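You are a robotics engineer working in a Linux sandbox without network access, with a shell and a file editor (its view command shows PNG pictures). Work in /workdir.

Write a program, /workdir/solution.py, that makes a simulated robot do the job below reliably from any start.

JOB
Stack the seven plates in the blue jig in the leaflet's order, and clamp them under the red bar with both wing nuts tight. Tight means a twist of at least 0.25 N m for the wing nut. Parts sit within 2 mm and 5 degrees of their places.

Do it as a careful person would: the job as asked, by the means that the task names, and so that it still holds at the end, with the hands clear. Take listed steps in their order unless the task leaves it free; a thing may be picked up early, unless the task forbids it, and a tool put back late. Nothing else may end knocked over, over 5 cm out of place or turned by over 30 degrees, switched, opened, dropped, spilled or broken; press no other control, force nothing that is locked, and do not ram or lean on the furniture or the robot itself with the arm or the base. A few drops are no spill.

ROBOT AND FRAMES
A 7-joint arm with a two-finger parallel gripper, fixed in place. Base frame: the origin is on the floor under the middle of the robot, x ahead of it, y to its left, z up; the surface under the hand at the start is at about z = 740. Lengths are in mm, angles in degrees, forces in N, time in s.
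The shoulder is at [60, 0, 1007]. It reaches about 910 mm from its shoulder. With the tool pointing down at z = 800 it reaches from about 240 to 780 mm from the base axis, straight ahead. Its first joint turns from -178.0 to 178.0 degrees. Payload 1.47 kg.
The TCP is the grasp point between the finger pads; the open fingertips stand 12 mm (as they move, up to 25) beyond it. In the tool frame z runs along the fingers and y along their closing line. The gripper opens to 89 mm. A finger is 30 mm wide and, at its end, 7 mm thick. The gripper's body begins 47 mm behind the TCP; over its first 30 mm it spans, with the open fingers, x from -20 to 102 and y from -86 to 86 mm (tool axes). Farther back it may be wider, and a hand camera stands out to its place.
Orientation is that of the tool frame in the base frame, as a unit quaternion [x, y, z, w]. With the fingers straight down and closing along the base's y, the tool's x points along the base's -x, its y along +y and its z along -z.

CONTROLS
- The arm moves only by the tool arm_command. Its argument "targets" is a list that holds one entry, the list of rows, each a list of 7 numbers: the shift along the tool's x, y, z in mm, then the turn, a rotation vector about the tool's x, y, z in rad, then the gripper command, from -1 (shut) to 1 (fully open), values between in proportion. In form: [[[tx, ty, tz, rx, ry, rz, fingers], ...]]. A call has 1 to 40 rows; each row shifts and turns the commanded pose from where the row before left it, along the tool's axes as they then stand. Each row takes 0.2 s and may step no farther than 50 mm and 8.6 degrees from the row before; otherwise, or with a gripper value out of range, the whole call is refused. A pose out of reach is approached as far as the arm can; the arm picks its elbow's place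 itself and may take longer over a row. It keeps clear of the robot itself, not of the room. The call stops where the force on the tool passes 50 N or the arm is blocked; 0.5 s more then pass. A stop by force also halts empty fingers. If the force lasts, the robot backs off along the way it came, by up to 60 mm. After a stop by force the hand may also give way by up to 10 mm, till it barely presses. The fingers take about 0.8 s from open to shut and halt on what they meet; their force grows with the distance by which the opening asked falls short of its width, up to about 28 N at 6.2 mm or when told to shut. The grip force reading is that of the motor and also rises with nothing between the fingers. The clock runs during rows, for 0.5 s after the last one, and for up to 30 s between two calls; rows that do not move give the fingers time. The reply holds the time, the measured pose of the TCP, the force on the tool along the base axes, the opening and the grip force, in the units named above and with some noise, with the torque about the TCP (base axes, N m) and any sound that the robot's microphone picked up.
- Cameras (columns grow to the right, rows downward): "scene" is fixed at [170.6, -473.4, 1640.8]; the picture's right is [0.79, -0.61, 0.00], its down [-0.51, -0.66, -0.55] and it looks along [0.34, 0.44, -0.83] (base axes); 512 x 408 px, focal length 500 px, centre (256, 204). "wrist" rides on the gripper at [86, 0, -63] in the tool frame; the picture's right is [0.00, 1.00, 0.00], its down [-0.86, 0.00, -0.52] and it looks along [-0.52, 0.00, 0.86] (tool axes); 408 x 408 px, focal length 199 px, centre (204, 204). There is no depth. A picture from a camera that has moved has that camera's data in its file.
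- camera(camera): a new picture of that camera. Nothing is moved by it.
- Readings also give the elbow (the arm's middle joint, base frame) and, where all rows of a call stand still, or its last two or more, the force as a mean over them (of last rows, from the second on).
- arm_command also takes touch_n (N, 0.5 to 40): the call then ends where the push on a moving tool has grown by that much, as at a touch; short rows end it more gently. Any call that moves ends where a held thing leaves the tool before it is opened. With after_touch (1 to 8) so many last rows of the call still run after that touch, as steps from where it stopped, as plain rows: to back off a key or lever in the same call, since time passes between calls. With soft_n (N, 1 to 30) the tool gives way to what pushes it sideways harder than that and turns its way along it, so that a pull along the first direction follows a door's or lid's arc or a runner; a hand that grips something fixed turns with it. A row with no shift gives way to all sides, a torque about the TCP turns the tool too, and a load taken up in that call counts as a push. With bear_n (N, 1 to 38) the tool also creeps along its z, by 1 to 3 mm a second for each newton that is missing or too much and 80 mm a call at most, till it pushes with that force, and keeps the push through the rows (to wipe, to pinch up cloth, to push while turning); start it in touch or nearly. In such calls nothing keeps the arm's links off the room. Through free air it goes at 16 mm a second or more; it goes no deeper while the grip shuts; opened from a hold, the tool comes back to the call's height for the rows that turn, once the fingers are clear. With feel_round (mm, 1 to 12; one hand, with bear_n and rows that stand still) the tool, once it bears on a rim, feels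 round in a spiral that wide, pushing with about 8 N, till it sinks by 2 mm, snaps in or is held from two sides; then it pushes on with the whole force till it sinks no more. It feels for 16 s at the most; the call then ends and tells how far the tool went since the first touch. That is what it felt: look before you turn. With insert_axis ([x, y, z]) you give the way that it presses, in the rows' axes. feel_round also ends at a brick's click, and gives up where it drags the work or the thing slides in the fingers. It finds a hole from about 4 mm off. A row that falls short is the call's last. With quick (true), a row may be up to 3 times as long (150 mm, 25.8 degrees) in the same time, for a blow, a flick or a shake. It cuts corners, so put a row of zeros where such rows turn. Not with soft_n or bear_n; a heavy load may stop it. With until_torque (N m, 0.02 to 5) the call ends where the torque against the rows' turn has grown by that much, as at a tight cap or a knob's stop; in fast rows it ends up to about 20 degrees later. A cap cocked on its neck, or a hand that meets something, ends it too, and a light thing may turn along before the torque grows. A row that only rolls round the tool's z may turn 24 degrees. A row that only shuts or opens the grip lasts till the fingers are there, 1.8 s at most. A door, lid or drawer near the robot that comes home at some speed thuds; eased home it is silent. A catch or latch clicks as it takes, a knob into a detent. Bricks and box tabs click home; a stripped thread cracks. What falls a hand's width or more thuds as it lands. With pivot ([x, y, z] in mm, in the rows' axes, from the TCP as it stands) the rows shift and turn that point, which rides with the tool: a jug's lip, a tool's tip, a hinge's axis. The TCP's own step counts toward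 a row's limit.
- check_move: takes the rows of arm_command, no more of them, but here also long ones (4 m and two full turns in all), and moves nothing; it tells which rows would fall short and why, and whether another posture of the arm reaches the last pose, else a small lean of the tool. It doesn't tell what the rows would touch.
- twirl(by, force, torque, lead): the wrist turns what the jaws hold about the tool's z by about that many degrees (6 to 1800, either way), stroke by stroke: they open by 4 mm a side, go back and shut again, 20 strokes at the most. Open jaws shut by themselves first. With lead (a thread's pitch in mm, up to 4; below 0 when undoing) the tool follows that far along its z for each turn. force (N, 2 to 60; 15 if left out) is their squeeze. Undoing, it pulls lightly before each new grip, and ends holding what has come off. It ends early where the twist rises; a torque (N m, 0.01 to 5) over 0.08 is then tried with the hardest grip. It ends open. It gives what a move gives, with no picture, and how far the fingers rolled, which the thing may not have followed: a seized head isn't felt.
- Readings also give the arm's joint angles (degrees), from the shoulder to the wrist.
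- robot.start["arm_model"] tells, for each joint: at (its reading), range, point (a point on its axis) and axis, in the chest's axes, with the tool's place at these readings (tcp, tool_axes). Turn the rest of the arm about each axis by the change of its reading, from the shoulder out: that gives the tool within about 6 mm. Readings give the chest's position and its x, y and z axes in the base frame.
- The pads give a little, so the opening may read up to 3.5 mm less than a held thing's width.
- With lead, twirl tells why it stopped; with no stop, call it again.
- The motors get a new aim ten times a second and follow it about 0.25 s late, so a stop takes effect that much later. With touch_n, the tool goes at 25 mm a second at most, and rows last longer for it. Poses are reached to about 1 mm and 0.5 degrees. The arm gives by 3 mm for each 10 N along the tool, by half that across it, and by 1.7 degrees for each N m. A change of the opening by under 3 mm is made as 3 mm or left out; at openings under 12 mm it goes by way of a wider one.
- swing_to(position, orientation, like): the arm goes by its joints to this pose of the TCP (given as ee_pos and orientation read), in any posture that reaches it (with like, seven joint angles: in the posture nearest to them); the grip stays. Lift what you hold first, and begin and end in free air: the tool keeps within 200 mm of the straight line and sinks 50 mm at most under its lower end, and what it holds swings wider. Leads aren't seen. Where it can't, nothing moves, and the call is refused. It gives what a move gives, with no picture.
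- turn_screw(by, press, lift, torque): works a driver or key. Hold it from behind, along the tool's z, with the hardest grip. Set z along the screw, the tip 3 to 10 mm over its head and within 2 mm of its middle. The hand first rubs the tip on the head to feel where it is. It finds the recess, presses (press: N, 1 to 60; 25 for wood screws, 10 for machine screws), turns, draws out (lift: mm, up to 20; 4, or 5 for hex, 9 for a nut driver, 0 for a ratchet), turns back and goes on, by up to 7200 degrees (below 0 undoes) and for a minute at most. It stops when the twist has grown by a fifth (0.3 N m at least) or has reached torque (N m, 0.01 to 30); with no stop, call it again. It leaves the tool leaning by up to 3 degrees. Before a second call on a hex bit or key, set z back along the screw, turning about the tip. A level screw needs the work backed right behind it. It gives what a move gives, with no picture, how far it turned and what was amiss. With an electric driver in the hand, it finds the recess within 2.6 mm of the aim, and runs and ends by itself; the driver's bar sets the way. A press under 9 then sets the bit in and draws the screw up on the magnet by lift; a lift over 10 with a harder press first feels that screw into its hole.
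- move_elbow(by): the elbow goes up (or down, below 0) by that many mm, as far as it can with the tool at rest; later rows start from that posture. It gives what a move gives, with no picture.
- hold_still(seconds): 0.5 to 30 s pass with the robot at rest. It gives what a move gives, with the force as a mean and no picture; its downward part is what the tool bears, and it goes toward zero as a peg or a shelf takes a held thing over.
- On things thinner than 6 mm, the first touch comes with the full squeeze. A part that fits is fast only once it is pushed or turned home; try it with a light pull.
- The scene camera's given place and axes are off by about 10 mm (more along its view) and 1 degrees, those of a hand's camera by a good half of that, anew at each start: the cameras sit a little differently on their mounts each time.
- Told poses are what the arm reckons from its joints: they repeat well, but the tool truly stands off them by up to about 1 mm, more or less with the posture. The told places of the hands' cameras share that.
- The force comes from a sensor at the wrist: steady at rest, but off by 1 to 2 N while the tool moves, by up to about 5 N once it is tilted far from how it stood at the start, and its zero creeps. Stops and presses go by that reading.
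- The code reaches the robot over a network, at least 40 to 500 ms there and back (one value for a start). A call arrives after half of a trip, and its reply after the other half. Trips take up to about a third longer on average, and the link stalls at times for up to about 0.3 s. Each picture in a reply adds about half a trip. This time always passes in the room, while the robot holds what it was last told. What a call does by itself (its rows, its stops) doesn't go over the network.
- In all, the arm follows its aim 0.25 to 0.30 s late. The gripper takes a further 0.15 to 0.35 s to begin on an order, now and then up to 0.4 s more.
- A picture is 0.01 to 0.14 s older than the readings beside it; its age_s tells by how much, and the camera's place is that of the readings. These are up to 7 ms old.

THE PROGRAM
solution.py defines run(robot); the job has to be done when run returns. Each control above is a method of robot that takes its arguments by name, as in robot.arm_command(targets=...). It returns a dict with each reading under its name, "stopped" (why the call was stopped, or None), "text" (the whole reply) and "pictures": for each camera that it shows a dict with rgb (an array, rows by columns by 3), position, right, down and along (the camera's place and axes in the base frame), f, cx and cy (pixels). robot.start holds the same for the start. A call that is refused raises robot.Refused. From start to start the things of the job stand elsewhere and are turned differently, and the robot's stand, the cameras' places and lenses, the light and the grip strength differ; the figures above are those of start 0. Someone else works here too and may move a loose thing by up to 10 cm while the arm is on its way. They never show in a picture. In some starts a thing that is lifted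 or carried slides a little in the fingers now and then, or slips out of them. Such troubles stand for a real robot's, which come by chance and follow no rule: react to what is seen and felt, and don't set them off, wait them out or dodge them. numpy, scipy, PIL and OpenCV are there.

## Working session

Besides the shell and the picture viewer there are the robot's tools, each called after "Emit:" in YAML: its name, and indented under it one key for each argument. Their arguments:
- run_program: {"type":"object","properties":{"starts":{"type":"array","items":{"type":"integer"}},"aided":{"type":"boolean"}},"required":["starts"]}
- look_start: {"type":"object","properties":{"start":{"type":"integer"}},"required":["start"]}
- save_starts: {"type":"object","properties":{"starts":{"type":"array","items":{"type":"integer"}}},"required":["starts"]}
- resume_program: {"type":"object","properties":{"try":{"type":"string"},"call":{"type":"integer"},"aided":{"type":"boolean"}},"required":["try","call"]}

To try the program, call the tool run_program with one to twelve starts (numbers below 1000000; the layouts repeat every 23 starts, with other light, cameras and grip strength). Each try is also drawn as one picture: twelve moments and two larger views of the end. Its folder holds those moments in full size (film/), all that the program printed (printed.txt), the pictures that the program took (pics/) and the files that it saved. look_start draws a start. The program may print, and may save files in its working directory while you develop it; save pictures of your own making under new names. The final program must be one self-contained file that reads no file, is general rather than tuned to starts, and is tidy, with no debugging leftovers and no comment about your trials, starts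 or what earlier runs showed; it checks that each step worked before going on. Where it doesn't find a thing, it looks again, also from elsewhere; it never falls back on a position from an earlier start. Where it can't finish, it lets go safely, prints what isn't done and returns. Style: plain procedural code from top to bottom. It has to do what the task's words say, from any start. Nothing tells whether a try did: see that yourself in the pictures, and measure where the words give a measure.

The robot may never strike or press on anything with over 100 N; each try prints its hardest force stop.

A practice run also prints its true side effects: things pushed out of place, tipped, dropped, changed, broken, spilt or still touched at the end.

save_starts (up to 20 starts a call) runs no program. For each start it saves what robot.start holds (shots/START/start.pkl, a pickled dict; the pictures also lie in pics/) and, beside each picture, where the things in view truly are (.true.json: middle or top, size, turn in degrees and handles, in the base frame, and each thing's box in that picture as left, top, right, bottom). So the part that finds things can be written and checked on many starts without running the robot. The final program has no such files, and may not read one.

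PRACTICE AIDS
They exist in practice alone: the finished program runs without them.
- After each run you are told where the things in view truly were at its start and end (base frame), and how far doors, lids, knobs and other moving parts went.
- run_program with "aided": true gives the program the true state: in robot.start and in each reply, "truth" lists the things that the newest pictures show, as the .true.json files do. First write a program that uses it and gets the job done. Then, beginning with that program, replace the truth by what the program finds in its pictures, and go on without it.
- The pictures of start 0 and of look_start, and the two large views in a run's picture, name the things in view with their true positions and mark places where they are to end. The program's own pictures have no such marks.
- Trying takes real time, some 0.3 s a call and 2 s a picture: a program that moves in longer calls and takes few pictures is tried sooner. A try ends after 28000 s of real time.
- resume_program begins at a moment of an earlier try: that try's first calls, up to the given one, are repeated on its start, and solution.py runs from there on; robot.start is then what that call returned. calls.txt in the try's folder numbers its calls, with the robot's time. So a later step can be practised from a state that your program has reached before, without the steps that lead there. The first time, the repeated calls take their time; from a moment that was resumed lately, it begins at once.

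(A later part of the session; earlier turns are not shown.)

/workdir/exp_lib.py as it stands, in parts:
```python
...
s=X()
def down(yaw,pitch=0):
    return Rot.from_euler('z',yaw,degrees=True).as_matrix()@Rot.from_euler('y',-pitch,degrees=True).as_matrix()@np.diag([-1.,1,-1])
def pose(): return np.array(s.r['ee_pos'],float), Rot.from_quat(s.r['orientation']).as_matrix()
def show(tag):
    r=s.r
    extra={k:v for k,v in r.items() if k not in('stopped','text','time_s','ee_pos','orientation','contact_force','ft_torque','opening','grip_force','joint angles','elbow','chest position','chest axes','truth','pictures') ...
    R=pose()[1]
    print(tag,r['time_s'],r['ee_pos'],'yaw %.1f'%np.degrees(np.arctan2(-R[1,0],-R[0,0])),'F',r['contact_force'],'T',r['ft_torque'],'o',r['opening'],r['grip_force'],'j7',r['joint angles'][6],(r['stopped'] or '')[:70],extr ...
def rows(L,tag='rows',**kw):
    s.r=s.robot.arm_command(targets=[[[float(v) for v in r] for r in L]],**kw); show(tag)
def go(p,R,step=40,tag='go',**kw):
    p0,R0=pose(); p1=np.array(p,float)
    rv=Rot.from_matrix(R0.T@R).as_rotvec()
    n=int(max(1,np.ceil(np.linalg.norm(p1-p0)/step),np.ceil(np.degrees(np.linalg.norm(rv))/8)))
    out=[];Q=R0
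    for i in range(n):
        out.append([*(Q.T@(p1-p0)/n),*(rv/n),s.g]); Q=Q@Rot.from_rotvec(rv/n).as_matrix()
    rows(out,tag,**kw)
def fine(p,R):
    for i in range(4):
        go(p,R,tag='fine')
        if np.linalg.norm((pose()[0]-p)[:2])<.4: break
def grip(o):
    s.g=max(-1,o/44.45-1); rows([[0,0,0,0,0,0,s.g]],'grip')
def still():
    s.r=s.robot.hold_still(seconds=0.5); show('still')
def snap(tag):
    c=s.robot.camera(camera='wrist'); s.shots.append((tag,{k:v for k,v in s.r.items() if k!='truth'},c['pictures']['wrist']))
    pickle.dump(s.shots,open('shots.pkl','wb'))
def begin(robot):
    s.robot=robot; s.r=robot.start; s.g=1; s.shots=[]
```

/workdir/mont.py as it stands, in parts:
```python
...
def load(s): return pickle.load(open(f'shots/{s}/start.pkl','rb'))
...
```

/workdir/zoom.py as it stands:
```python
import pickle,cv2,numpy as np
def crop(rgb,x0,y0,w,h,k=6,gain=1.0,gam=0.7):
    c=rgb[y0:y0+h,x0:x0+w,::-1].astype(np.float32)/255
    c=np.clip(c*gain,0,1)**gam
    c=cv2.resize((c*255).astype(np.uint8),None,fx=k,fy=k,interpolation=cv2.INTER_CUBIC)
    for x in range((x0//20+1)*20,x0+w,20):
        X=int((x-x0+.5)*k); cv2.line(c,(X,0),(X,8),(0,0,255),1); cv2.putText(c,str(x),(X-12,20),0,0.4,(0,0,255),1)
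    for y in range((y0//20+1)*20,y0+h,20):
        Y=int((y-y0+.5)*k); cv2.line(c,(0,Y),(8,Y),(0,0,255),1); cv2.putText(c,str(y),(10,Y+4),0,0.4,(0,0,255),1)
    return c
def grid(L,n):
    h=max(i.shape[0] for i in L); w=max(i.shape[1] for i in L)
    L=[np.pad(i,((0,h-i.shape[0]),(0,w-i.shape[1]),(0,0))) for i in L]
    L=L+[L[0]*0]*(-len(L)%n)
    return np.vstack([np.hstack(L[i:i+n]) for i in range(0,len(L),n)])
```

View /workdir/v/a.png

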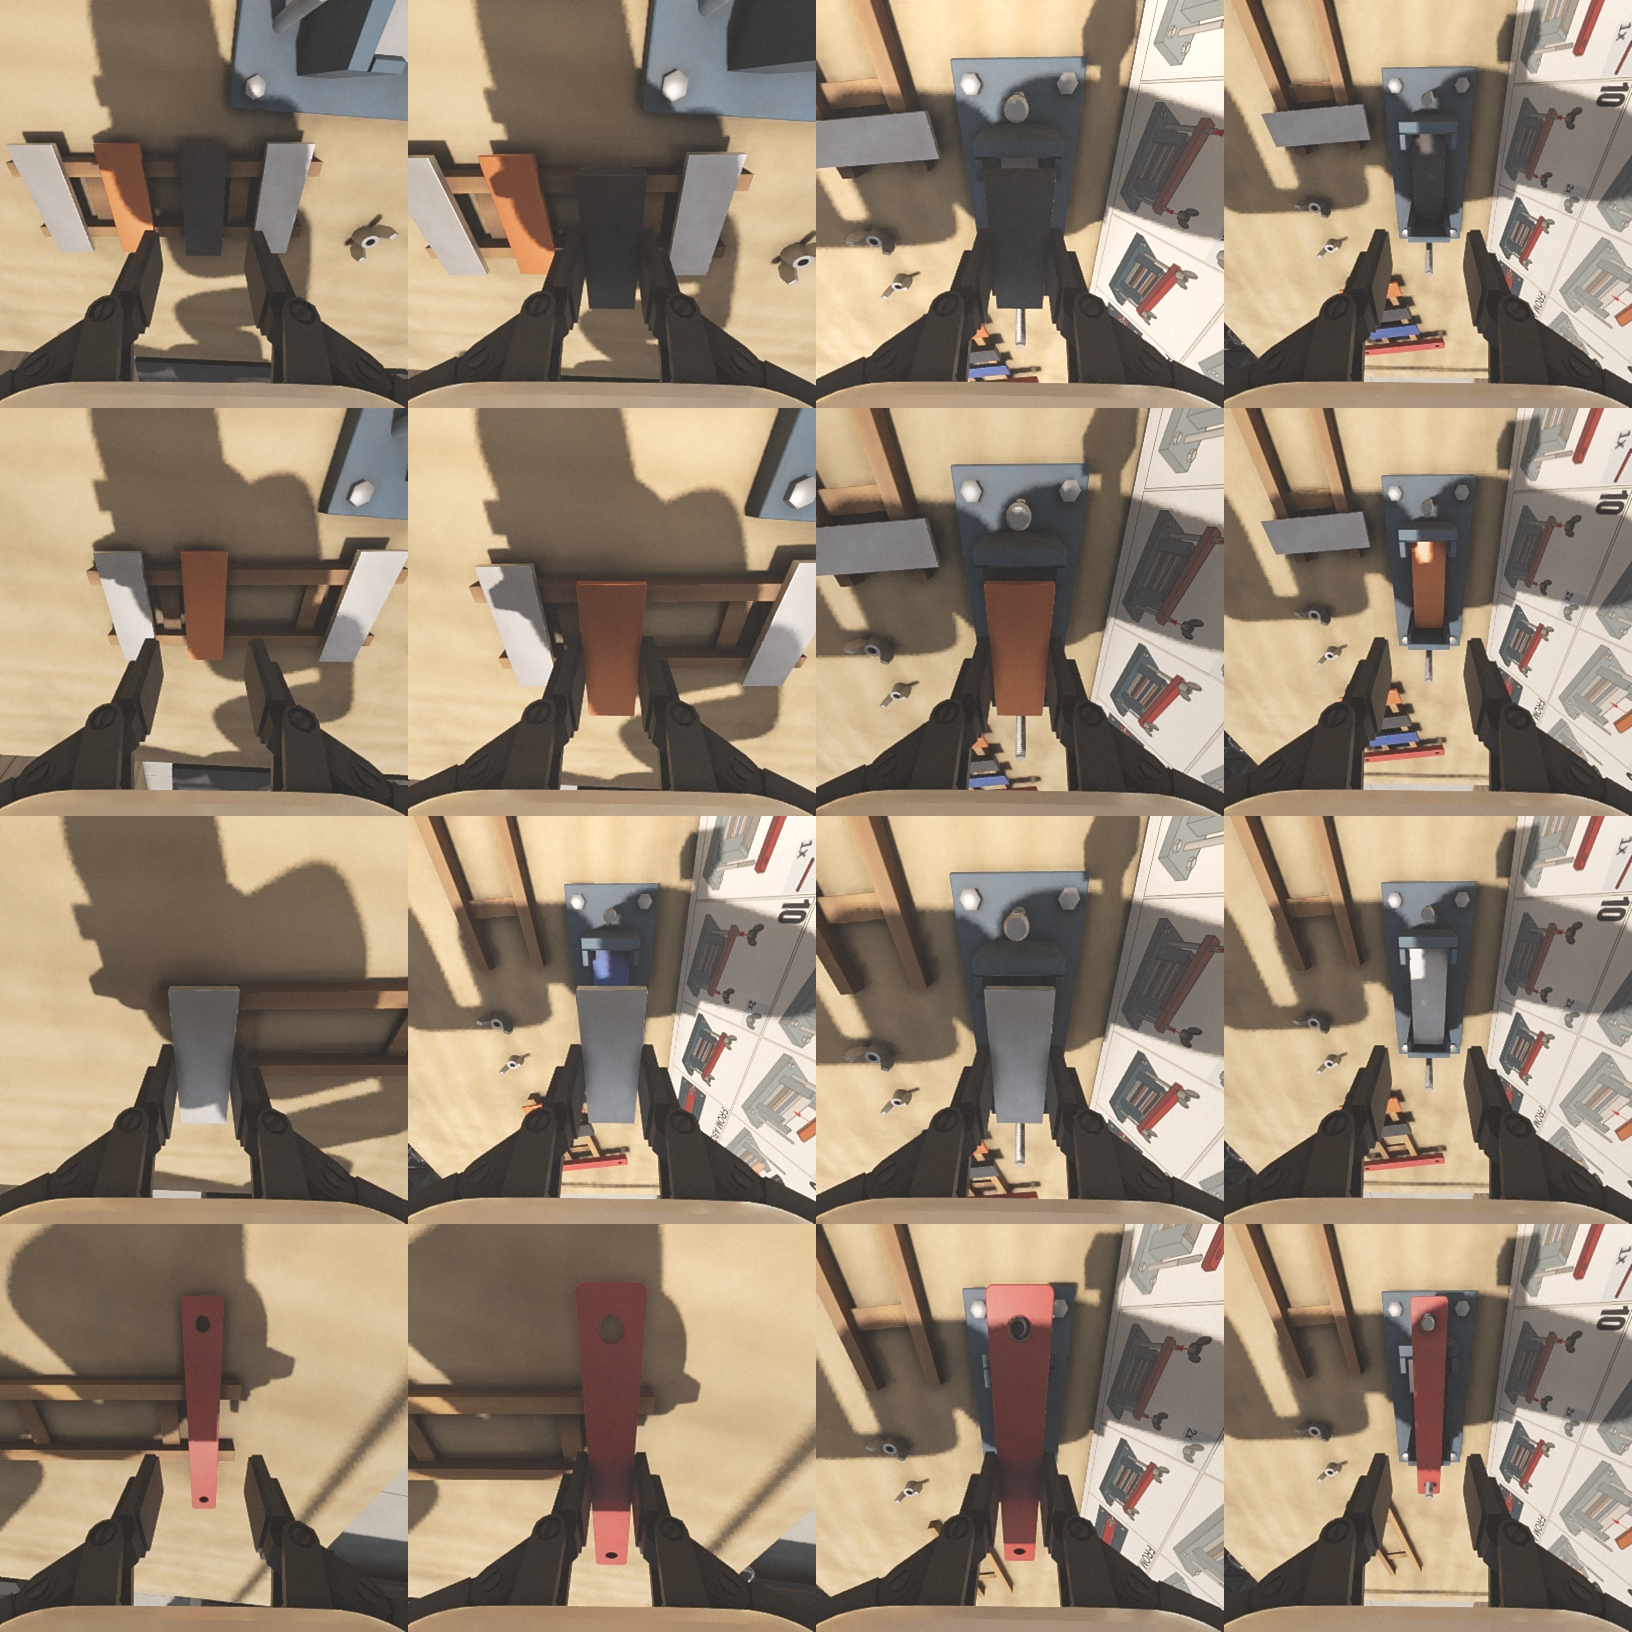

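```bash
cd /workdir && sed -i "s/'truth','pictures')}/'truth','pictures') and not k.startswith(('joints allow','stopped in'))}/" exp_lib.py && cp exp_lib.py solution.py; cat >> solution.py <<'E'
def run(robot):
    begin(robot)
    for (x,y,yaw),S,o in [((461,-108,28-180),(604.6,-65.3),34),((459,-39,155-360-90+180),(604.6,86.7),56)]:
        print('---')
        R=down(yaw); s.g=o/44.45-1
        go([x,y,900],R); go([x,y,810],R); snap('look')
        z=767
        go([x,y,z+10],R); fine([x,y,z],R); snap('pre'); grip(0)
        go([x,y,z+25],R); still(); snap('held')
        go([x,y,900],R); R=down(-90); go([*S,900],R)
        h=z-740
        fine([*S,832.6+h+5],R); snap('mouth')
        go([*S,832.6+h-6],R,step=1,touch_n=4,tag='touch'); still(); snap('touch')
        print('bottom at',pose()[0][2]-h)
        for k in range(4):
            rows([[0,0,1.25*15/360,0,0,np.radians(15),-1]]*3,'turn',bear_n=5)
        snap('turned')
        rows([[0,0,-1,0,0,0,-1]]*4,'pull',touch_n=6); still()
        snap('pulled')
        grip(60); snap('open'); go([*S,900],pose()[1]); snap('up')
        go([*S,900],down(-180))
E
```

```text
(no output)
```

Emit:
resume_program:
  try: "runs/006_start0"
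  call: 199

```text
start 0: the program ran to its end; ended at 314 s after 67 calls; force stops 0; side effects: none; picture: runs/007_start0/film.png
truly, at the start (base frame, mm): thick black plate middle [490.0, 120.0, 758.0], turned 4.0 degrees; copper plate middle [507.0, -202.0, 756.0], turned 13.0 degrees; bright plate middle [481.0, 239.0, 756.0], turned 4.0 degrees; blued plate middle [533.0, -319.0, 757.0], turned 13.0 degrees; bright plate middle [494.0, 60.0, 756.0], turned 4.0 degrees; copper plate middle [486.0, 179.0, 756.0], turned 4.0 degrees; thick black plate middle [520.0, -261.0, 758.0], turned 13.0 degrees; clamp bar middle [546.0, -378.0, 759.0], turned 13.0 degrees; wing nut middle [459.0, -39.0, 750.0], turned 155.0 degrees; wing nut middle [461.0, -108.0, 750.0], turned 28.0 degrees; plate rest middle [488.0, 150.0, 747.0], turned -86.0 degrees
truly, at the end (base frame, mm): thick black plate middle [605.0, 10.0, 768.0], turned 90.0 degrees; copper plate middle [605.0, 10.0, 795.0], turned 90.0 degrees; bright plate middle [605.0, 10.0, 790.0], turned 90.0 degrees; blued plate middle [605.0, 10.0, 785.0], turned 90.0 degrees; bright plate middle [605.0, 10.0, 779.0], turned 90.0 degrees; copper plate middle [605.0, 10.0, 775.0], turned 90.0 degrees; thick black plate middle [605.0, 11.0, 801.0], turned 90.0 degrees; clamp bar middle [605.0, 11.0, 811.0], turned 90.0 degrees; wing nut middle [605.0, 86.0, 833.0], turned -1.0 degrees; wing nut middle [605.0, -66.0, 832.0], turned -73.0 degrees; plate rest middle [488.0, 150.0, 747.0], turned -86.0 degrees; leaflet middle [780.0, -2.0, 873.0], turned -87.0 degrees; plate rest middle [526.0, -290.0, 747.0], turned -77.0 degrees
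 0.0 j7 -72.3  
fine 283.3 [458.7, -39.0, 766.0] yaw -115.4 F [-0.2, 0.2, 0.0] T [-0.04, -0.05, 0.0] o 55.7 0.2 j7 -71.8  
grip 285.4 [458.9, -39.0, 766.3] yaw -115.4 F [-0.2, 0.0, 0.1] T [0.0, -0.04, -0.01] o 41.6 27.5 j7 -71.8  {'mean force': [-0.22, 0.18, 0.06]}
go 286.3 [458.3, -39.5, 791.7] yaw -114.9 F [-0.2, 0.0, -0.5] T [-0.01, -0.05, -0.01] o 41.6 27.4 j7 -71.9  
still 287.5 [458.6, -39.5, 791.6] yaw -114.9 F [-0.2, 0.1, -0.4] T [-0.01, -0.04, 0.0] o 41.6 27.7 j7 -71.9  {'mean force': [-0.11, 0.03, -0.36]}
go 289.1 [458.7, -38.5, 900.6] yaw -114.9 F [-0.2, 0.1, -0.4] T [-0.03, -0.04, 0.0] o 41.6 27.6 j7 -69.8  
go 291.0 [606.2, 86.8, 899.4] yaw -90.3 F [-0.4, 0.1, -0.6] T [-0.03, -0.07, 0.0] o 41.6 27.6 j7 -80.0  
fine 292.0 [603.6, 86.5, 864.1] yaw -89.8 F [-0.2, 0.0, -1.0] T [0.0, -0.02, 0.0] o 41.6 27.0 j7 -80.4  
fine 292.9 [605.6, 86.9, 865.2] yaw -89.7 F [-0.1, 0.2, -0.6] T [-0.04, -0.03, 0.0] o 41.6 27.0 j7 -80.0  
fine 293.9 [604.0, 86.5, 865.2] yaw -90.3 F [-0.1, 0.0, -0.4] T [-0.01, -0.04, 0.0] o 41.6 27.3 j7 -80.2  
fine 294.8 [604.7, 87.1, 864.0] yaw -89.8 F [-0.2, 0.2, -0.5] T [-0.03, -0.04, 0.0] o 41.6 27.3 j7 -80.1  
touch 297.6 [604.3, 86.3, 858.2] yaw -89.8 F [-0.8, -0.1, 0.4] T [-0.01, -0.06, 0.01] o 41.6 27.6 j7 -80.2 stopped in row 9: the force on the tool changed by as much as was aske 
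still 298.8 [604.3, 86.3, 858.2] yaw -89.8 F [-0.8, -0.1, 0.2] T [-0.02, -0.05, 0.01] o 41.6 27.4 j7 -80.2  {'mean force': [-0.8, -0.12, 0.1]}
bottom at 831.2
turn 300.4 [603.7, 87.1, 853.8] yaw -135.2 F [-2.8, 0.8, 0.1] T [-0.05, 0.02, 0.01] o 41.6 27.4 j7 -37.2  
turn 301.8 [604.3, 87.7, 850.9] yaw 179.8 F [-3.3, 1.4, 3.2] T [0.08, 0.01, 0.01] o 41.6 27.2 j7 5.5  
turn 303.3 [604.8, 87.7, 850.8] yaw 135.0 F [-4.9, 1.1, 4.6] T [0.09, -0.05, 0.02] o 41.6 27.4 j7 47.8  
turn 304.6 [605.1, 87.6, 851.0] yaw 90.2 F [-2.9, 0.6, 4.0] T [-0.01, -0.1, 0.0] o 41.6 27.3 j7 90.3  
pull 306.4 [604.8, 87.4, 851.3] yaw 90.2 F [1.9, 1.9, -1.7] T [0.02, -0.14, 0.0] o 41.6 27.3 j7 90.3  
still 307.6 [604.8, 87.4, 851.4] yaw 90.2 F [1.9, 1.9, -1.6] T [0.01, -0.12, 0.0] o 41.6 27.3 j7 90.3  {'mean force': [1.8, 1.86, -1.67]}
grip 309.2 [604.5, 86.5, 851.4] yaw 90.1 F [-0.3, 0.1, -0.2] T [-0.03, -0.05, 0.0] o 60.1 0.0 j7 90.2  {'mean force': [0.3, 0.72, -0.47]}
go 310.6 [604.2, 86.7, 900.1] yaw 90.1 F [-0.1, 0.0, -0.4] T [-0.01, -0.04, -0.01] o 60.1 0.0 j7 91.9  
go 313.9 [604.4, 87.0, 900.0] yaw 179.9 F [-0.4, 0.2, -0.5] T [-0.03, -0.05, 0.0] o 60.1 0.0 j7 6.0
```

```bash
cd /workdir && cut -c1-175 runs/007_start0/printed.txt | sed -n '6,30p';  python3 - <<'E'
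from zoom import *
S=pickle.load(open('runs/007_start0/shots.pkl','rb'))
ims=[crop(s[2]['rgb'],110,150,190,190,2,1.3,.7) for s in S]
print([s[0] for s in S])
cv2.imwrite('v/a.png',grid([ims[i] for i in (1,2,3,5,7,10,11,12,14,16)],5))
E
```

```text
fine 245.7 [461.1, -108.1, 767.2] yaw -152.0 F [-0.3, 0.2, 0.1] T [-0.03, -0.05, 0.0] o 33.7 0.0 j7 -43.2  
grip 247.5 [461.0, -108.1, 767.1] yaw -152.0 F [-0.3, 0.1, 0.2] T [-0.02, -0.05, 0.0] o 18.7 27.9 j7 -43.2  {'mean force': [-0.25, 0.17, 0.09]}
go 248.4 [460.5, -107.7, 792.0] yaw -152.0 F [-0.1, -0.2, -0.4] T [0.03, -0.02, -0.01] o 18.7 28.0 j7 -43.3  
still 249.6 [460.7, -107.8, 791.8] yaw -152.0 F [-0.2, -0.1, -0.3] T [0.01, -0.05, 0.0] o 18.7 27.3 j7 -43.3  {'mean force': [-0.2, -0.08, -0.32]}
go 251.2 [461.8, -108.2, 900.2] yaw -152.0 F [-0.3, 0.3, -0.3] T [-0.07, -0.07, -0.01] o 16.7 27.8 j7 -43.2  
go 253.5 [605.1, -64.7, 899.1] yaw -90.0 F [-0.4, 0.1, -0.5] T [-0.01, -0.08, 0.0] o 16.7 27.9 j7 -94.9  
fine 254.4 [604.5, -65.5, 866.1] yaw -89.6 F [-0.3, -0.1, -0.2] T [0.01, -0.05, 0.01] o 16.7 28.1 j7 -95.3  
touch 258.0 [604.6, -65.1, 855.9] yaw -90.2 F [-0.2, 0.4, 0.7] T [0.01, -0.05, -0.04] o 15.6 27.8 j7 -94.2 stopped in row 13: the force on the tool changed by as much as was a
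still 259.1 [604.7, -65.2, 856.3] yaw -90.3 F [0.6, 1.9, 0.6] T [0.02, -0.07, -0.07] o 15.2 28.0 j7 -94.4  {'mean force': [-0.03, 0.39, 0.54]}
bottom at 829.3
turn 260.7 [604.4, -65.0, 856.4] yaw -135.1 F [-2.5, 1.0, 5.6] T [0.01, 0.0, 0.04] o 14.7 28.2 j7 -52.0  
turn 262.0 [604.3, -64.7, 856.3] yaw -179.7 F [-3.1, 2.5, 4.4] T [0.03, 0.03, 0.04] o 14.7 27.5 j7 -9.5  
turn 263.3 [604.5, -64.3, 856.2] yaw 135.0 F [-2.0, 3.1, 3.7] T [0.14, -0.08, 0.03] o 14.7 27.8 j7 33.5  
turn 264.7 [604.7, -64.3, 856.0] yaw 90.0 F [-2.3, 3.3, 4.6] T [0.02, -0.04, 0.03] o 14.7 27.8 j7 76.0  
pull 266.5 [604.7, -64.3, 856.0] yaw 90.0 F [1.3, 2.9, -2.4] T [0.02, -0.13, 0.01] o 14.7 28.1 j7 76.1  
still 267.6 [604.6, -64.3, 856.0] yaw 90.0 F [1.2, 2.9, -2.2] T [0.03, -0.15, 0.0] o 14.7 27.7 j7 76.1  {'mean force': [1.21, 2.94, -2.24]}
grip 269.7 [604.6, -65.8, 857.8] yaw 89.8 F [-0.5, 0.0, -0.2] T [-0.01, -0.09, 0.0] o 59.6 0.0 j7 76.3  {'mean force': [0.08, 0.91, -0.71]}
go 271.1 [604.3, -65.4, 899.5] yaw 89.8 F [-0.3, 0.3, 0.0] T [-0.04, -0.04, 0.0] o 59.6 0.1 j7 77.5  
go 274.6 [604.3, -65.3, 900.5] yaw -180.0 F [-0.4, 0.2, -0.3] T [-0.03, -0.07, 0.0] o 59.6 0.0 j7 -9.1  
---
go 277.1 [458.9, -37.9, 899.3] yaw -114.7 F [-0.1, -0.1, -0.3] T [0.0, -0.02, 0.0] o 55.7 0.1 j7 -70.0  
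go 278.4 [459.0, -39.6, 810.1] yaw -115.4 F [-0.3, 0.2, 0.0] T [-0.05, -0.06, 0.0] o 55.7 0.0 j7 -70.7  
go 279.6 [459.2, -39.1, 778.0] yaw -114.9 F [-0.2, 0.2, 0.1] T [-0.04, -0.04, 0.0] o 55.7 0.0 j7 -71.9  
fine 280.5 [458.2, -38.2, 766.2] yaw -114.9 F [-0.1, 0.0, -0.1] T [0.0, -0.01, 0.01] o 55.7 0.1 j7 -71.7  
fine 281.5 [459.3, -39.4, 767.3] yaw -114.9 F [-0.4, 0.1, -0.1] T [-0.03, -0.07, 0.0] o 55.7 0.1 j7 -71.8  
['look', 'pre', 'held', 'mouth', 'touch', 'turned', 'pulled', 'open', 'up', 'look', 'pre', 'held', 'mouth', 'touch', 'turned', 'pulled', 'open', 'up']
```

View /workdir/v/a.png

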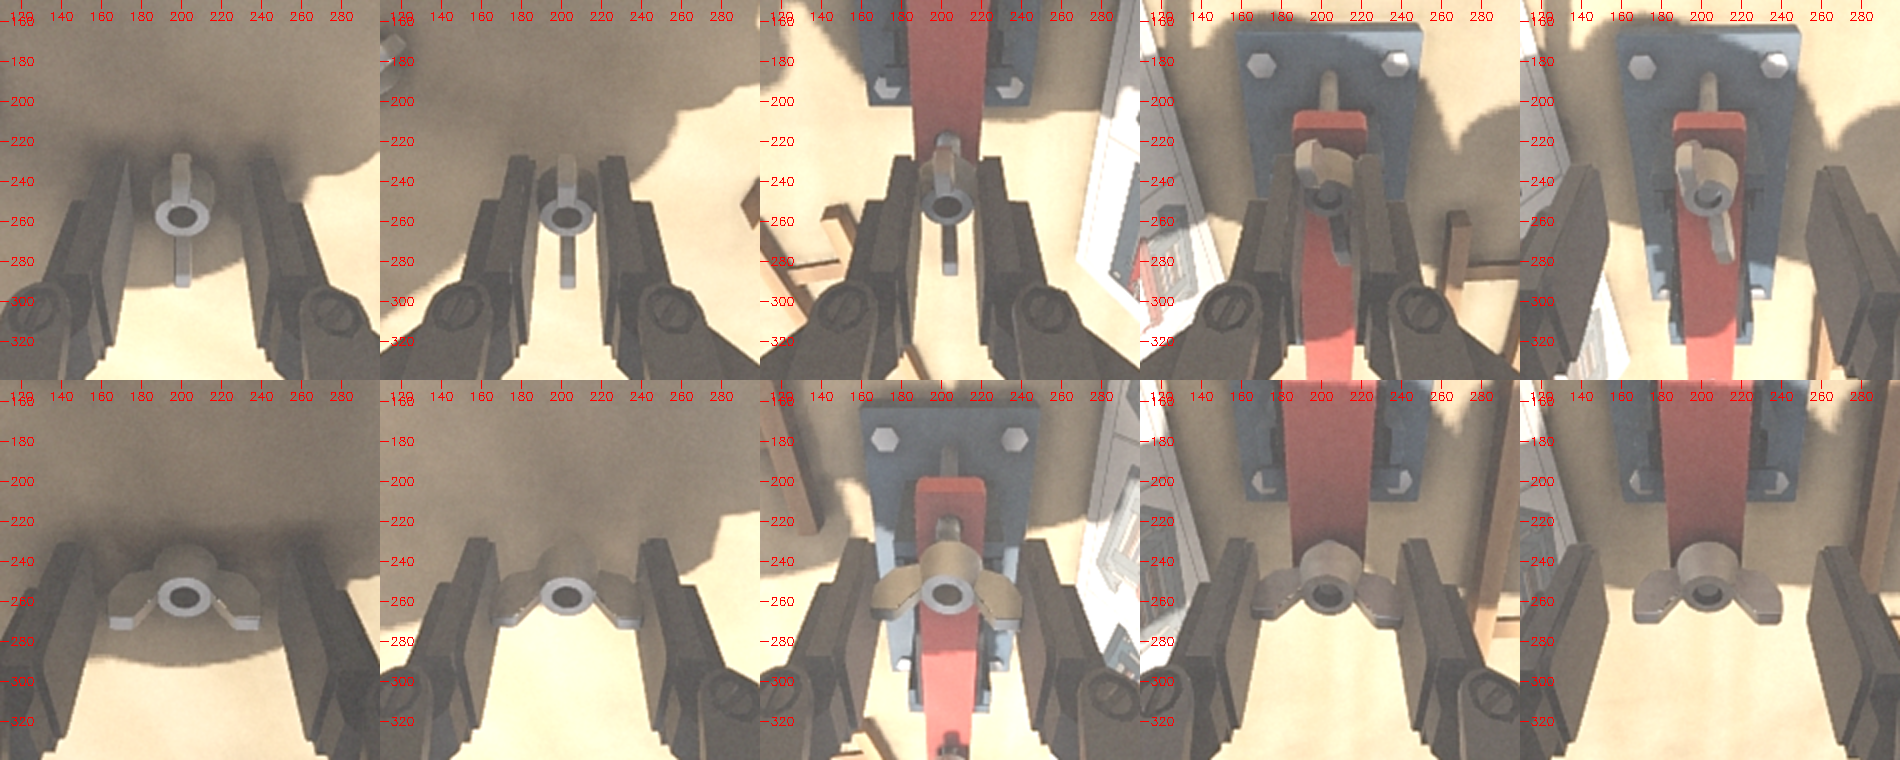

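```bash
cd /workdir && cp exp_lib.py solution.py; cat >> solution.py <<'E'
def yaw():
    R=pose()[1]; return (np.degrees(np.arctan2(-R[1,0],-R[0,0]))%360)-360
def run(robot):
    begin(robot)
    for S,y0 in [((604.5,86.5),-91),((604.5,-65.6),-163)]:
        print('---')
        s.g=54/44.45-1
        go([*S,900],down(y0)); go([*S,850],down(y0)); fine([*S,844],down(y0))
        for k in range(30):
            grip(0)
            a=yaw()+270; n=int(np.ceil(a/8))
            rows([[0,0,1.25*a/n/360,0,0,np.radians(a/n),-1]]*n,'turn%d'%k,until_torque=0.15)
            if s.r['stopped']: break
            grip(54)
            rows([[0,0,-1.25/16,0,0,-np.radians(22.5),s.g]]*8,'back')
            fine([*S,844],down(-90))
        still(); snap('seat')
        for k in range(14):
            rows([[0,0,0,0,0,np.radians(2),-1]]*2+[[0,0,0,0,0,0,-1]]*2,'step')
            if abs(s.r['ft_torque'][2])>(.45 if y0==-91 else 2): break
        snap('tight')
        grip(54); snap('open'); go([*S,900],pose()[1]); go([*S,900],down(-180))
E
```

```text
(no output)
```

Emit:
resume_program:
  try: "runs/007_start0"
  call: 266

```text
start 0: the program ran to its end; ended at 551 s after 130 calls; force stops 0; side effects: none; picture: runs/008_start0/film.png
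truly, at the start (base frame, mm): thick black plate middle [490.0, 120.0, 758.0], turned 4.0 degrees; copper plate middle [507.0, -202.0, 756.0], turned 13.0 degrees; bright plate middle [481.0, 239.0, 756.0], turned 4.0 degrees; blued plate middle [533.0, -319.0, 757.0], turned 13.0 degrees; bright plate middle [494.0, 60.0, 756.0], turned 4.0 degrees; copper plate middle [486.0, 179.0, 756.0], turned 4.0 degrees; thick black plate middle [520.0, -261.0, 758.0], turned 13.0 degrees; clamp bar middle [546.0, -378.0, 759.0], turned 13.0 degrees; wing nut middle [459.0, -39.0, 750.0], turned 155.0 degrees; wing nut middle [461.0, -108.0, 750.0], turned 28.0 degrees; plate rest middle [488.0, 150.0, 747.0], turned -86.0 degrees
truly, at the end (base frame, mm): thick black plate middle [605.0, 10.0, 768.0], turned 90.0 degrees; copper plate middle [605.0, 10.0, 795.0], turned 90.0 degrees; bright plate middle [605.0, 10.0, 790.0], turned 90.0 degrees; blued plate middle [605.0, 10.0, 785.0], turned 90.0 degrees; bright plate middle [605.0, 10.0, 779.0], turned 90.0 degrees; copper plate middle [605.0, 10.0, 775.0], turned 90.0 degrees; thick black plate middle [605.0, 10.0, 801.0], turned 90.0 degrees; clamp bar middle [605.0, 11.0, 813.0], turned 91.0 degrees; wing nut middle [605.0, 86.0, 825.0], turned 114.0 degrees; wing nut middle [605.0, -66.0, 832.0], turned 125.0 degrees; leaflet middle [780.0, -2.0, 873.0], turned -87.0 degrees; plate rest middle [526.0, -290.0, 747.0], turned -77.0 degrees; plate rest middle [488.0, 150.0, 747.0], turned -86.0 degrees

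still 522.1 [604.7, -65.5, 844.1] yaw 110.8 F [1.4, -1.9, -0.3] T [-0.05, -0.03, -0.01] o 40.7 26.6 j7 50.9  {'mean force': [1.41, -1.83, -0.29]}
step 523.9 [604.7, -65.4, 844.1] yaw 106.8 F [0.7, -2.2, -0.4] T [-0.04, -0.05, 0.06] o 40.7 26.0 j7 54.6  {'mean force': [0.68, -2.06, -0.43]}
step 525.4 [604.6, -65.4, 844.1] yaw 103.1 F [1.0, -2.1, -0.4] T [-0.05, -0.01, 0.06] o 40.7 26.3 j7 58.1  {'mean force': [0.91, -2.11, -0.42]}
step 526.9 [604.5, -65.4, 844.1] yaw 98.9 F [0.5, -2.6, -0.5] T [-0.07, -0.06, 0.06] o 40.7 26.4 j7 62.0  {'mean force': [0.63, -2.78, -0.43]}
step 528.4 [604.4, -65.4, 844.0] yaw 94.8 F [0.7, -2.1, -0.4] T [-0.08, -0.05, 0.06] o 40.7 26.2 j7 65.8  {'mean force': [0.57, -2.41, -0.32]}
step 529.9 [604.4, -65.4, 844.0] yaw 91.0 F [0.8, -2.5, -0.4] T [-0.05, -0.04, 0.05] o 40.7 26.3 j7 69.4  {'mean force': [0.77, -2.42, -0.38]}
step 531.5 [604.3, -65.4, 844.0] yaw 87.0 F [0.7, -2.8, -0.2] T [-0.05, -0.02, 0.06] o 40.7 25.9 j7 73.1  {'mean force': [0.73, -2.81, -0.34]}
step 533.0 [604.2, -65.4, 844.0] yaw 82.5 F [0.8, -2.3, -0.4] T [-0.06, -0.02, 0.06] o 40.7 26.1 j7 77.3  {'mean force': [0.59, -2.4, -0.33]}
step 534.5 [604.3, -65.4, 844.0] yaw 78.8 F [0.8, -2.7, -0.4] T [-0.06, 0.0, 0.06] o 40.7 25.4 j7 80.7  {'mean force': [0.16, -2.62, -0.38]}
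step 536.0 [604.2, -65.4, 844.0] yaw 74.8 F [0.8, -3.2, -0.3] T [-0.03, 0.01, 0.06] o 40.7 26.4 j7 84.4  {'mean force': [0.68, -3.21, -0.36]}
step 537.5 [604.2, -65.3, 843.9] yaw 71.0 F [0.7, -2.4, -0.5] T [-0.02, -0.01, 0.06] o 40.7 25.5 j7 87.9  {'mean force': [0.7, -2.51, -0.41]}
step 539.0 [604.2, -65.3, 843.8] yaw 66.9 F [0.5, -2.6, -0.1] T [-0.09, -0.02, 0.06] o 40.7 25.4 j7 91.8  {'mean force': [0.45, -2.82, -0.19]}
step 540.6 [604.0, -65.3, 843.8] yaw 62.7 F [0.5, -3.1, -0.6] T [-0.02, 0.01, 0.03] o 40.7 26.8 j7 95.4  {'mean force': [0.55, -2.99, -0.21]}
step 542.1 [604.0, -65.3, 843.7] yaw 58.6 F [-1.2, -2.2, -0.1] T [-0.04, -0.01, 0.02] o 40.7 25.9 j7 99.1  {'mean force': [-1.91, -1.89, 0.4]}
step 543.6 [604.1, -65.2, 843.8] yaw 54.7 F [-1.8, -2.1, 0.0] T [-0.05, -0.01, 0.02] o 40.7 25.6 j7 102.7  {'mean force': [-1.84, -2.19, 0.54]}
grip 545.4 [604.2, -64.2, 843.8] yaw 54.8 F [-0.3, 0.2, -0.5] T [-0.04, -0.04, 0.0] o 54.3 0.0 j7 102.8  {'mean force': [-0.81, -0.63, -0.14]}
go 546.8 [604.2, -65.7, 899.7] yaw 54.8 F [-0.2, 0.5, -0.8] T [-0.08, -0.02, -0.01] o 54.3 0.0 j7 105.5  
go 550.7 [604.6, -65.4, 900.5] yaw -179.9 F [-0.3, -0.1, -0.3] T [0.0, -0.04, 0.0] o 54.3 0.1 j7 -13.6
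```

```bash
cd /workdir && cut -c1-200 runs/008_start0/printed.txt | grep -E "^(---|turn|step|still)" | sed -e "s/{'mean force.*\]}//"; grep -i -E "sound|heard|crack|click" runs/008_start0/printed.txt | head
```

```text
---
turn0 328.4 [604.1, 88.1, 843.5] yaw 90.0 F [-0.2, 2.4, 0.0] T [0.02, -0.07, 0.03] o 41.6 27.7 j7 87.4  
turn1 342.2 [604.4, 87.5, 843.8] yaw 90.0 F [0.1, 3.2, -0.1] T [-0.05, -0.13, 0.04] o 41.6 27.8 j7 87.7  
turn2 356.8 [604.1, 87.6, 843.6] yaw 89.8 F [-1.2, 2.6, -0.5] T [0.0, -0.06, 0.04] o 41.6 27.7 j7 87.8  
turn3 369.7 [604.4, 88.2, 843.8] yaw 89.8 F [-4.1, 2.1, 0.4] T [0.03, -0.23, 0.03] o 41.6 27.7 j7 87.8  
turn4 385.2 [604.2, 88.4, 843.7] yaw 90.1 F [-1.0, 3.7, -0.1] T [0.03, -0.04, 0.04] o 41.6 27.5 j7 87.7  
turn5 399.0 [604.2, 88.5, 843.4] yaw 90.0 F [-1.5, 2.5, -0.4] T [-0.03, -0.07, 0.04] o 41.6 28.2 j7 87.7  
turn6 413.8 [604.3, 87.9, 843.7] yaw 89.8 F [-1.5, 2.5, -0.2] T [0.05, -0.06, 0.04] o 41.6 28.4 j7 87.7  
turn7 425.6 [604.4, 88.1, 844.0] yaw 90.2 F [-3.1, 3.0, 0.1] T [-0.01, -0.1, 0.03] o 41.6 27.8 j7 87.5  
turn8 440.9 [604.2, 88.4, 843.8] yaw 90.2 F [-2.3, 2.7, -0.4] T [0.01, -0.09, 0.04] o 41.6 27.5 j7 87.3  
turn9 452.9 [604.2, 87.6, 843.5] yaw 90.2 F [-0.9, 3.1, -0.3] T [0.0, -0.04, 0.05] o 41.6 27.5 j7 88.2  
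turn10 469.0 [604.3, 87.9, 843.1] yaw 89.8 F [-1.8, 3.1, -0.3] T [-0.03, -0.05, 0.07] o 41.6 27.9 j7 88.5  
turn11 481.7 [603.6, 86.7, 843.8] yaw -138.7 F [-0.4, 0.6, -0.1] T [-0.04, -0.04, -0.11] o 41.6 27.6 j7 -35.1 stopped in row 7: the torque grew by the amount asked; the commanded p 
still 482.9 [603.6, 86.7, 843.8] yaw -138.6 F [-0.2, 0.4, -0.4] T [-0.04, -0.05, -0.06] o 41.6 27.8 j7 -35.2  
step 484.6 [603.5, 86.7, 843.8] yaw -142.1 F [-0.3, 0.2, -0.2] T [-0.02, -0.06, 0.1] o 41.6 27.8 j7 -31.9  
step 486.2 [603.5, 86.8, 843.8] yaw -146.2 F [-0.2, 0.5, -0.2] T [-0.06, -0.04, 0.11] o 41.6 27.6 j7 -28.0  
step 487.7 [603.5, 86.8, 843.7] yaw -150.2 F [-0.2, 0.2, -0.3] T [-0.02, -0.04, 0.12] o 41.6 27.3 j7 -24.2  
step 489.2 [603.4, 86.9, 843.7] yaw -154.2 F [-0.1, 0.1, -0.2] T [-0.01, -0.02, 0.13] o 41.6 27.4 j7 -20.4  
step 490.7 [603.4, 86.9, 843.7] yaw -157.9 F [0.3, 0.2, -0.3] T [-0.07, -0.02, 0.15] o 41.6 28.1 j7 -16.8  
step 492.3 [603.3, 87.0, 843.7] yaw -162.1 F [-0.1, 0.2, -0.3] T [-0.05, -0.03, 0.17] o 41.6 28.0 j7 -12.8  
step 493.8 [603.3, 87.1, 843.7] yaw -165.9 F [-0.5, 0.3, -0.2] T [-0.04, -0.07, 0.23] o 41.6 27.3 j7 -9.3  
step 495.3 [603.3, 87.2, 843.7] yaw -169.8 F [0.0, 0.2, -0.3] T [-0.05, -0.03, 0.27] o 41.6 27.8 j7 -5.4  
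step 496.8 [603.4, 87.2, 843.8] yaw -173.9 F [0.1, 0.1, -0.2] T [0.02, -0.04, 0.29] o 42.0 28.0 j7 -1.8  
step 498.3 [603.3, 87.2, 843.8] yaw -177.8 F [-0.5, 0.4, -0.1] T [-0.02, -0.04, 0.19] o 42.0 28.4 j7 2.0  
step 499.8 [603.9, 87.2, 843.8] yaw 178.1 F [1.8, 2.0, -0.2] T [-0.02, -0.06, 0.15] o 41.6 27.2 j7 5.8  
step 501.4 [603.3, 87.3, 844.0] yaw 174.0 F [-1.9, 2.2, 0.4] T [-0.02, -0.02, 0.07] o 41.6 27.0 j7 9.5  
step 502.9 [603.8, 87.2, 844.1] yaw 169.9 F [0.4, 3.2, -0.5] T [-0.01, -0.07, 0.0] o 40.7 25.6 j7 13.2  
step 504.4 [603.8, 87.3, 844.2] yaw 165.5 F [-1.6, 2.3, 0.0] T [0.02, -0.04, -0.08] o 40.0 23.6 j7 17.3  
---
turn0 520.9 [604.7, -65.5, 844.1] yaw 110.6 F [0.8, -1.0, -0.4] T [-0.05, -0.04, -0.03] o 41.1 26.6 j7 50.9 stopped in row 13: the torque grew by the amount asked; the commanded  
still 522.1 [604.7, -65.5, 844.1] yaw 110.8 F [1.4, -1.9, -0.3] T [-0.05, -0.03, -0.01] o 40.7 26.6 j7 50.9  
step 523.9 [604.7, -65.4, 844.1] yaw 106.8 F [0.7, -2.2, -0.4] T [-0.04, -0.05, 0.06] o 40.7 26.0 j7 54.6  
step 525.4 [604.6, -65.4, 844.1] yaw 103.1 F [1.0, -2.1, -0.4] T [-0.05, -0.01, 0.06] o 40.7 26.3 j7 58.1  
step 526.9 [604.5, -65.4, 844.1] yaw 98.9 F [0.5, -2.6, -0.5] T [-0.07, -0.06, 0.06] o 40.7 26.4 j7 62.0  
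step 528.4 [604.4, -65.4, 844.0] yaw 94.8 F [0.7, -2.1, -0.4] T [-0.08, -0.05, 0.06] o 40.7 26.2 j7 65.8  
step 529.9 [604.4, -65.4, 844.0] yaw 91.0 F [0.8, -2.5, -0.4] T [-0.05, -0.04, 0.05] o 40.7 26.3 j7 69.4  
step 531.5 [604.3, -65.4, 844.0] yaw 87.0 F [0.7, -2.8, -0.2] T [-0.05, -0.02, 0.06] o 40.7 25.9 j7 73.1  
step 533.0 [604.2, -65.4, 844.0] yaw 82.5 F [0.8, -2.3, -0.4] T [-0.06, -0.02, 0.06] o 40.7 26.1 j7 77.3  
step 534.5 [604.3, -65.4, 844.0] yaw 78.8 F [0.8, -2.7, -0.4] T [-0.06, 0.0, 0.06] o 40.7 25.4 j7 80.7  
step 536.0 [604.2, -65.4, 844.0] yaw 74.8 F [0.8, -3.2, -0.3] T [-0.03, 0.01, 0.06] o 40.7 26.4 j7 84.4  
step 537.5 [604.2, -65.3, 843.9] yaw 71.0 F [0.7, -2.4, -0.5] T [-0.02, -0.01, 0.06] o 40.7 25.5 j7 87.9  
step 539.0 [604.2, -65.3, 843.8] yaw 66.9 F [0.5, -2.6, -0.1] T [-0.09, -0.02, 0.06] o 40.7 25.4 j7 91.8  
step 540.6 [604.0, -65.3, 843.8] yaw 62.7 F [0.5, -3.1, -0.6] T [-0.02, 0.01, 0.03] o 40.7 26.8 j7 95.4  
step 542.1 [604.0, -65.3, 843.7] yaw 58.6 F [-1.2, -2.2, -0.1] T [-0.04, -0.01, 0.02] o 40.7 25.9 j7 99.1  
step 543.6 [604.1, -65.2, 843.8] yaw 54.7 F [-1.8, -2.1, 0.0] T [-0.05, -0.01, 0.02] o 40.7 25.6 j7 102.7  
```

```bash
cd /workdir && cp exp_lib.py solution.py; cat >> solution.py <<'E'
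def yaw():
    R=pose()[1]; return (np.degrees(np.arctan2(-R[1,0],-R[0,0]))%360)-360
def run(robot):
    begin(robot)
    N=[[(604.5,86.5),-91],[(604.5,-65.6),-163]]
    def strokes(n,count):
        S,y0=n
        s.g=54/44.45-1
        go([*S,880],down(y0)); fine([*S,845],down(y0))
        for k in range(count):
            snap('nut'); grip(0)
            a=yaw()+270; m=int(np.ceil(a/15))
            rows([[0,0,1.25*a/m/360,0,0,np.radians(a/m),-1]]*m,'turn%d'%k,until_torque=0.12)
            st=s.r['stopped']; n[1]=yaw()
            grip(54)
            if st: break
            n[1]=-90
            rows([[0,0,-1.25/16,0,0,-np.radians(22.5),s.g]]*8,'back')
            go([*S,845],down(-90))
        snap('nut'); go([*S,880],pose()[1]); go([*S,880],down(-180))
        return st
    strokes(N[0],8); strokes(N[1],8)
    for k in range(8):
        print('--- nut',k%2)
        if strokes(N[k%2],1): break
    for k,lim in enumerate((.3,.5,.5,3)):
        print('--- tighten',k%2)
        S,y0=N[k%2]; y0=(y0+90+30)%180-210
        s.g=34/44.45-1
        go([*S,880],down(y0)); fine([*S,844],down(y0)); snap('A'); grip(0)
        for i in range(16):
            rows([[0,0,0,0,0,np.radians(4),-1]]*2+[[0,0,0,0,0,0,-1]]*2,'step')
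            if abs(s.r['ft_torque'][2])>lim or yaw()<-335: break
        snap('tight'); N[k%2][1]=yaw()+90+15
        rows([[0,0,0,0,0,-np.radians(4),-1]]*2,'relax')
        grip(54); snap('open'); go([*S,900],pose()[1]); go([*S,900],down(-180))
E
```

```text
(no output)
```

Emit:
resume_program:
  try: "runs/007_start0"
  call: 266

```text
start 0: the program ran to its end; ended at 742 s after 269 calls; force stops 0; side effects: none; picture: runs/009_start0/film.png
truly, at the start (base frame, mm): thick black plate middle [490.0, 120.0, 758.0], turned 4.0 degrees; copper plate middle [507.0, -202.0, 756.0], turned 13.0 degrees; bright plate middle [481.0, 239.0, 756.0], turned 4.0 degrees; blued plate middle [533.0, -319.0, 757.0], turned 13.0 degrees; bright plate middle [494.0, 60.0, 756.0], turned 4.0 degrees; copper plate middle [486.0, 179.0, 756.0], turned 4.0 degrees; thick black plate middle [520.0, -261.0, 758.0], turned 13.0 degrees; clamp bar middle [546.0, -378.0, 759.0], turned 13.0 degrees; wing nut middle [459.0, -39.0, 750.0], turned 155.0 degrees; wing nut middle [461.0, -108.0, 750.0], turned 28.0 degrees; plate rest middle [488.0, 150.0, 747.0], turned -86.0 degrees
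truly, at the end (base frame, mm): thick black plate middle [605.0, 10.0, 768.0], turned 90.0 degrees; copper plate middle [605.0, 10.0, 795.0], turned 90.0 degrees; bright plate middle [605.0, 10.0, 790.0], turned 90.0 degrees; blued plate middle [605.0, 10.0, 785.0], turned 90.0 degrees; bright plate middle [605.0, 10.0, 779.0], turned 90.0 degrees; copper plate middle [605.0, 10.0, 775.0], turned 90.0 degrees; thick black plate middle [605.0, 11.0, 801.0], turned 90.0 degrees; clamp bar middle [605.0, 11.0, 811.0], turned 89.0 degrees; wing nut middle [605.0, 86.0, 826.0], turned -48.0 degrees; wing nut middle [605.0, -66.0, 826.0], turned -178.0 degrees; leaflet middle [780.0, -2.0, 873.0], turned -87.0 degrees; plate rest middle [526.0, -290.0, 747.0], turned -77.0 degrees; plate rest middle [488.0, 150.0, 747.0], turned -86.0 degrees
-60.1  {'mean force': [-4.06, 1.72, 2.66]}
step 714.6 [604.1, -65.0, 846.2] yaw -136.0 F [-4.9, 0.7, 3.8] T [0.16, 0.04, 0.31] o 16.1 27.6 j7 -53.0  {'mean force': [-5.04, 0.76, 3.95]}
step 716.1 [604.2, -65.0, 846.2] yaw -143.6 F [-4.8, 1.1, 3.9] T [0.17, -0.01, 0.44] o 16.5 28.2 j7 -45.9  {'mean force': [-4.96, 1.16, 3.85]}
step 717.6 [604.2, -64.9, 846.2] yaw -151.4 F [-4.9, 0.6, 3.4] T [0.2, -0.07, 0.58] o 16.5 27.9 j7 -38.5  {'mean force': [-5.11, 0.79, 3.71]}
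step 719.1 [604.2, -64.8, 846.2] yaw -159.3 F [-4.6, 0.6, 3.1] T [0.15, -0.13, 0.79] o 16.7 28.3 j7 -31.0  {'mean force': [-5.28, 0.58, 3.96]}
step 720.6 [604.2, -64.7, 846.1] yaw -167.1 F [-3.9, 0.7, 2.4] T [0.09, -0.12, 0.93] o 16.7 28.1 j7 -23.4  {'mean force': [-5.03, 0.42, 3.84]}
step 722.2 [604.3, -64.7, 846.1] yaw -174.7 F [-5.1, 0.1, 2.8] T [0.13, -0.28, 1.04] o 17.2 27.8 j7 -17.0  {'mean force': [-5.49, 0.27, 3.88]}
step 723.7 [605.0, -64.5, 846.5] yaw 177.5 F [-4.5, 1.3, 4.2] T [-0.02, 0.01, 1.06] o 19.1 28.0 j7 -9.6  {'mean force': [-3.28, 0.95, 3.19]}
step 725.2 [605.5, -64.4, 846.3] yaw 169.3 F [-3.2, 3.0, 2.8] T [-0.02, -0.27, 1.13] o 22.0 27.8 j7 -1.7  {'mean force': [-1.66, 2.86, 1.96]}
step 726.8 [605.9, -64.4, 846.1] yaw 161.6 F [-1.2, 3.2, 2.2] T [-0.27, 0.18, 1.34] o 24.4 27.4 j7 5.3  {'mean force': [-1.97, 3.04, 2.02]}
step 728.3 [605.3, -64.5, 846.0] yaw 153.8 F [-3.2, 3.2, 2.8] T [0.04, -0.28, 1.38] o 26.4 27.9 j7 12.8  {'mean force': [-1.55, 3.03, 2.02]}
step 729.8 [606.4, -65.2, 845.5] yaw 145.2 F [2.3, 2.7, 0.4] T [-0.08, -0.01, 0.96] o 27.5 27.6 j7 20.7  {'mean force': [-1.52, 2.69, 1.97]}
step 731.4 [608.1, -66.8, 845.4] yaw 136.4 F [5.9, 0.7, -0.5] T [-0.14, -0.06, 0.9] o 31.2 28.1 j7 28.9  {'mean force': [5.46, 0.77, -0.32]}
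step 732.9 [609.0, -68.8, 845.3] yaw 128.6 F [10.0, -0.7, -3.6] T [-0.18, -0.03, 0.79] o 34.1 27.8 j7 36.0  {'mean force': [9.34, -0.77, -3.65]}
step 734.4 [613.5, -72.4, 847.6] yaw 120.0 F [19.6, -5.8, -4.4] T [-0.28, -0.36, 0.62] o 29.7 27.9 j7 43.8  {'mean force': [19.18, -5.84, -4.44]}
relax 735.8 [615.0, -71.2, 848.3] yaw 126.9 F [23.0, -5.0, -4.4] T [-0.23, -0.39, 0.18] o 26.4 27.5 j7 37.6  
grip 738.2 [615.2, -71.3, 848.4] yaw 127.5 F [-0.5, 0.2, -0.2] T [-0.03, -0.09, -0.01] o 53.9 0.1 j7 37.3  {'mean force': [0.07, 1.29, -0.16]}
go 739.8 [595.4, -60.7, 896.8] yaw 127.5 F [-0.5, 0.3, -0.3] T [-0.05, -0.08, 0.0] o 53.9 0.0 j7 39.7  
go 741.9 [604.7, -66.4, 900.4] yaw 179.9 F [-0.4, 0.1, -0.2] T [-0.03, -0.07, -0.01] o 53.9 0.1 j7 -11.2
```

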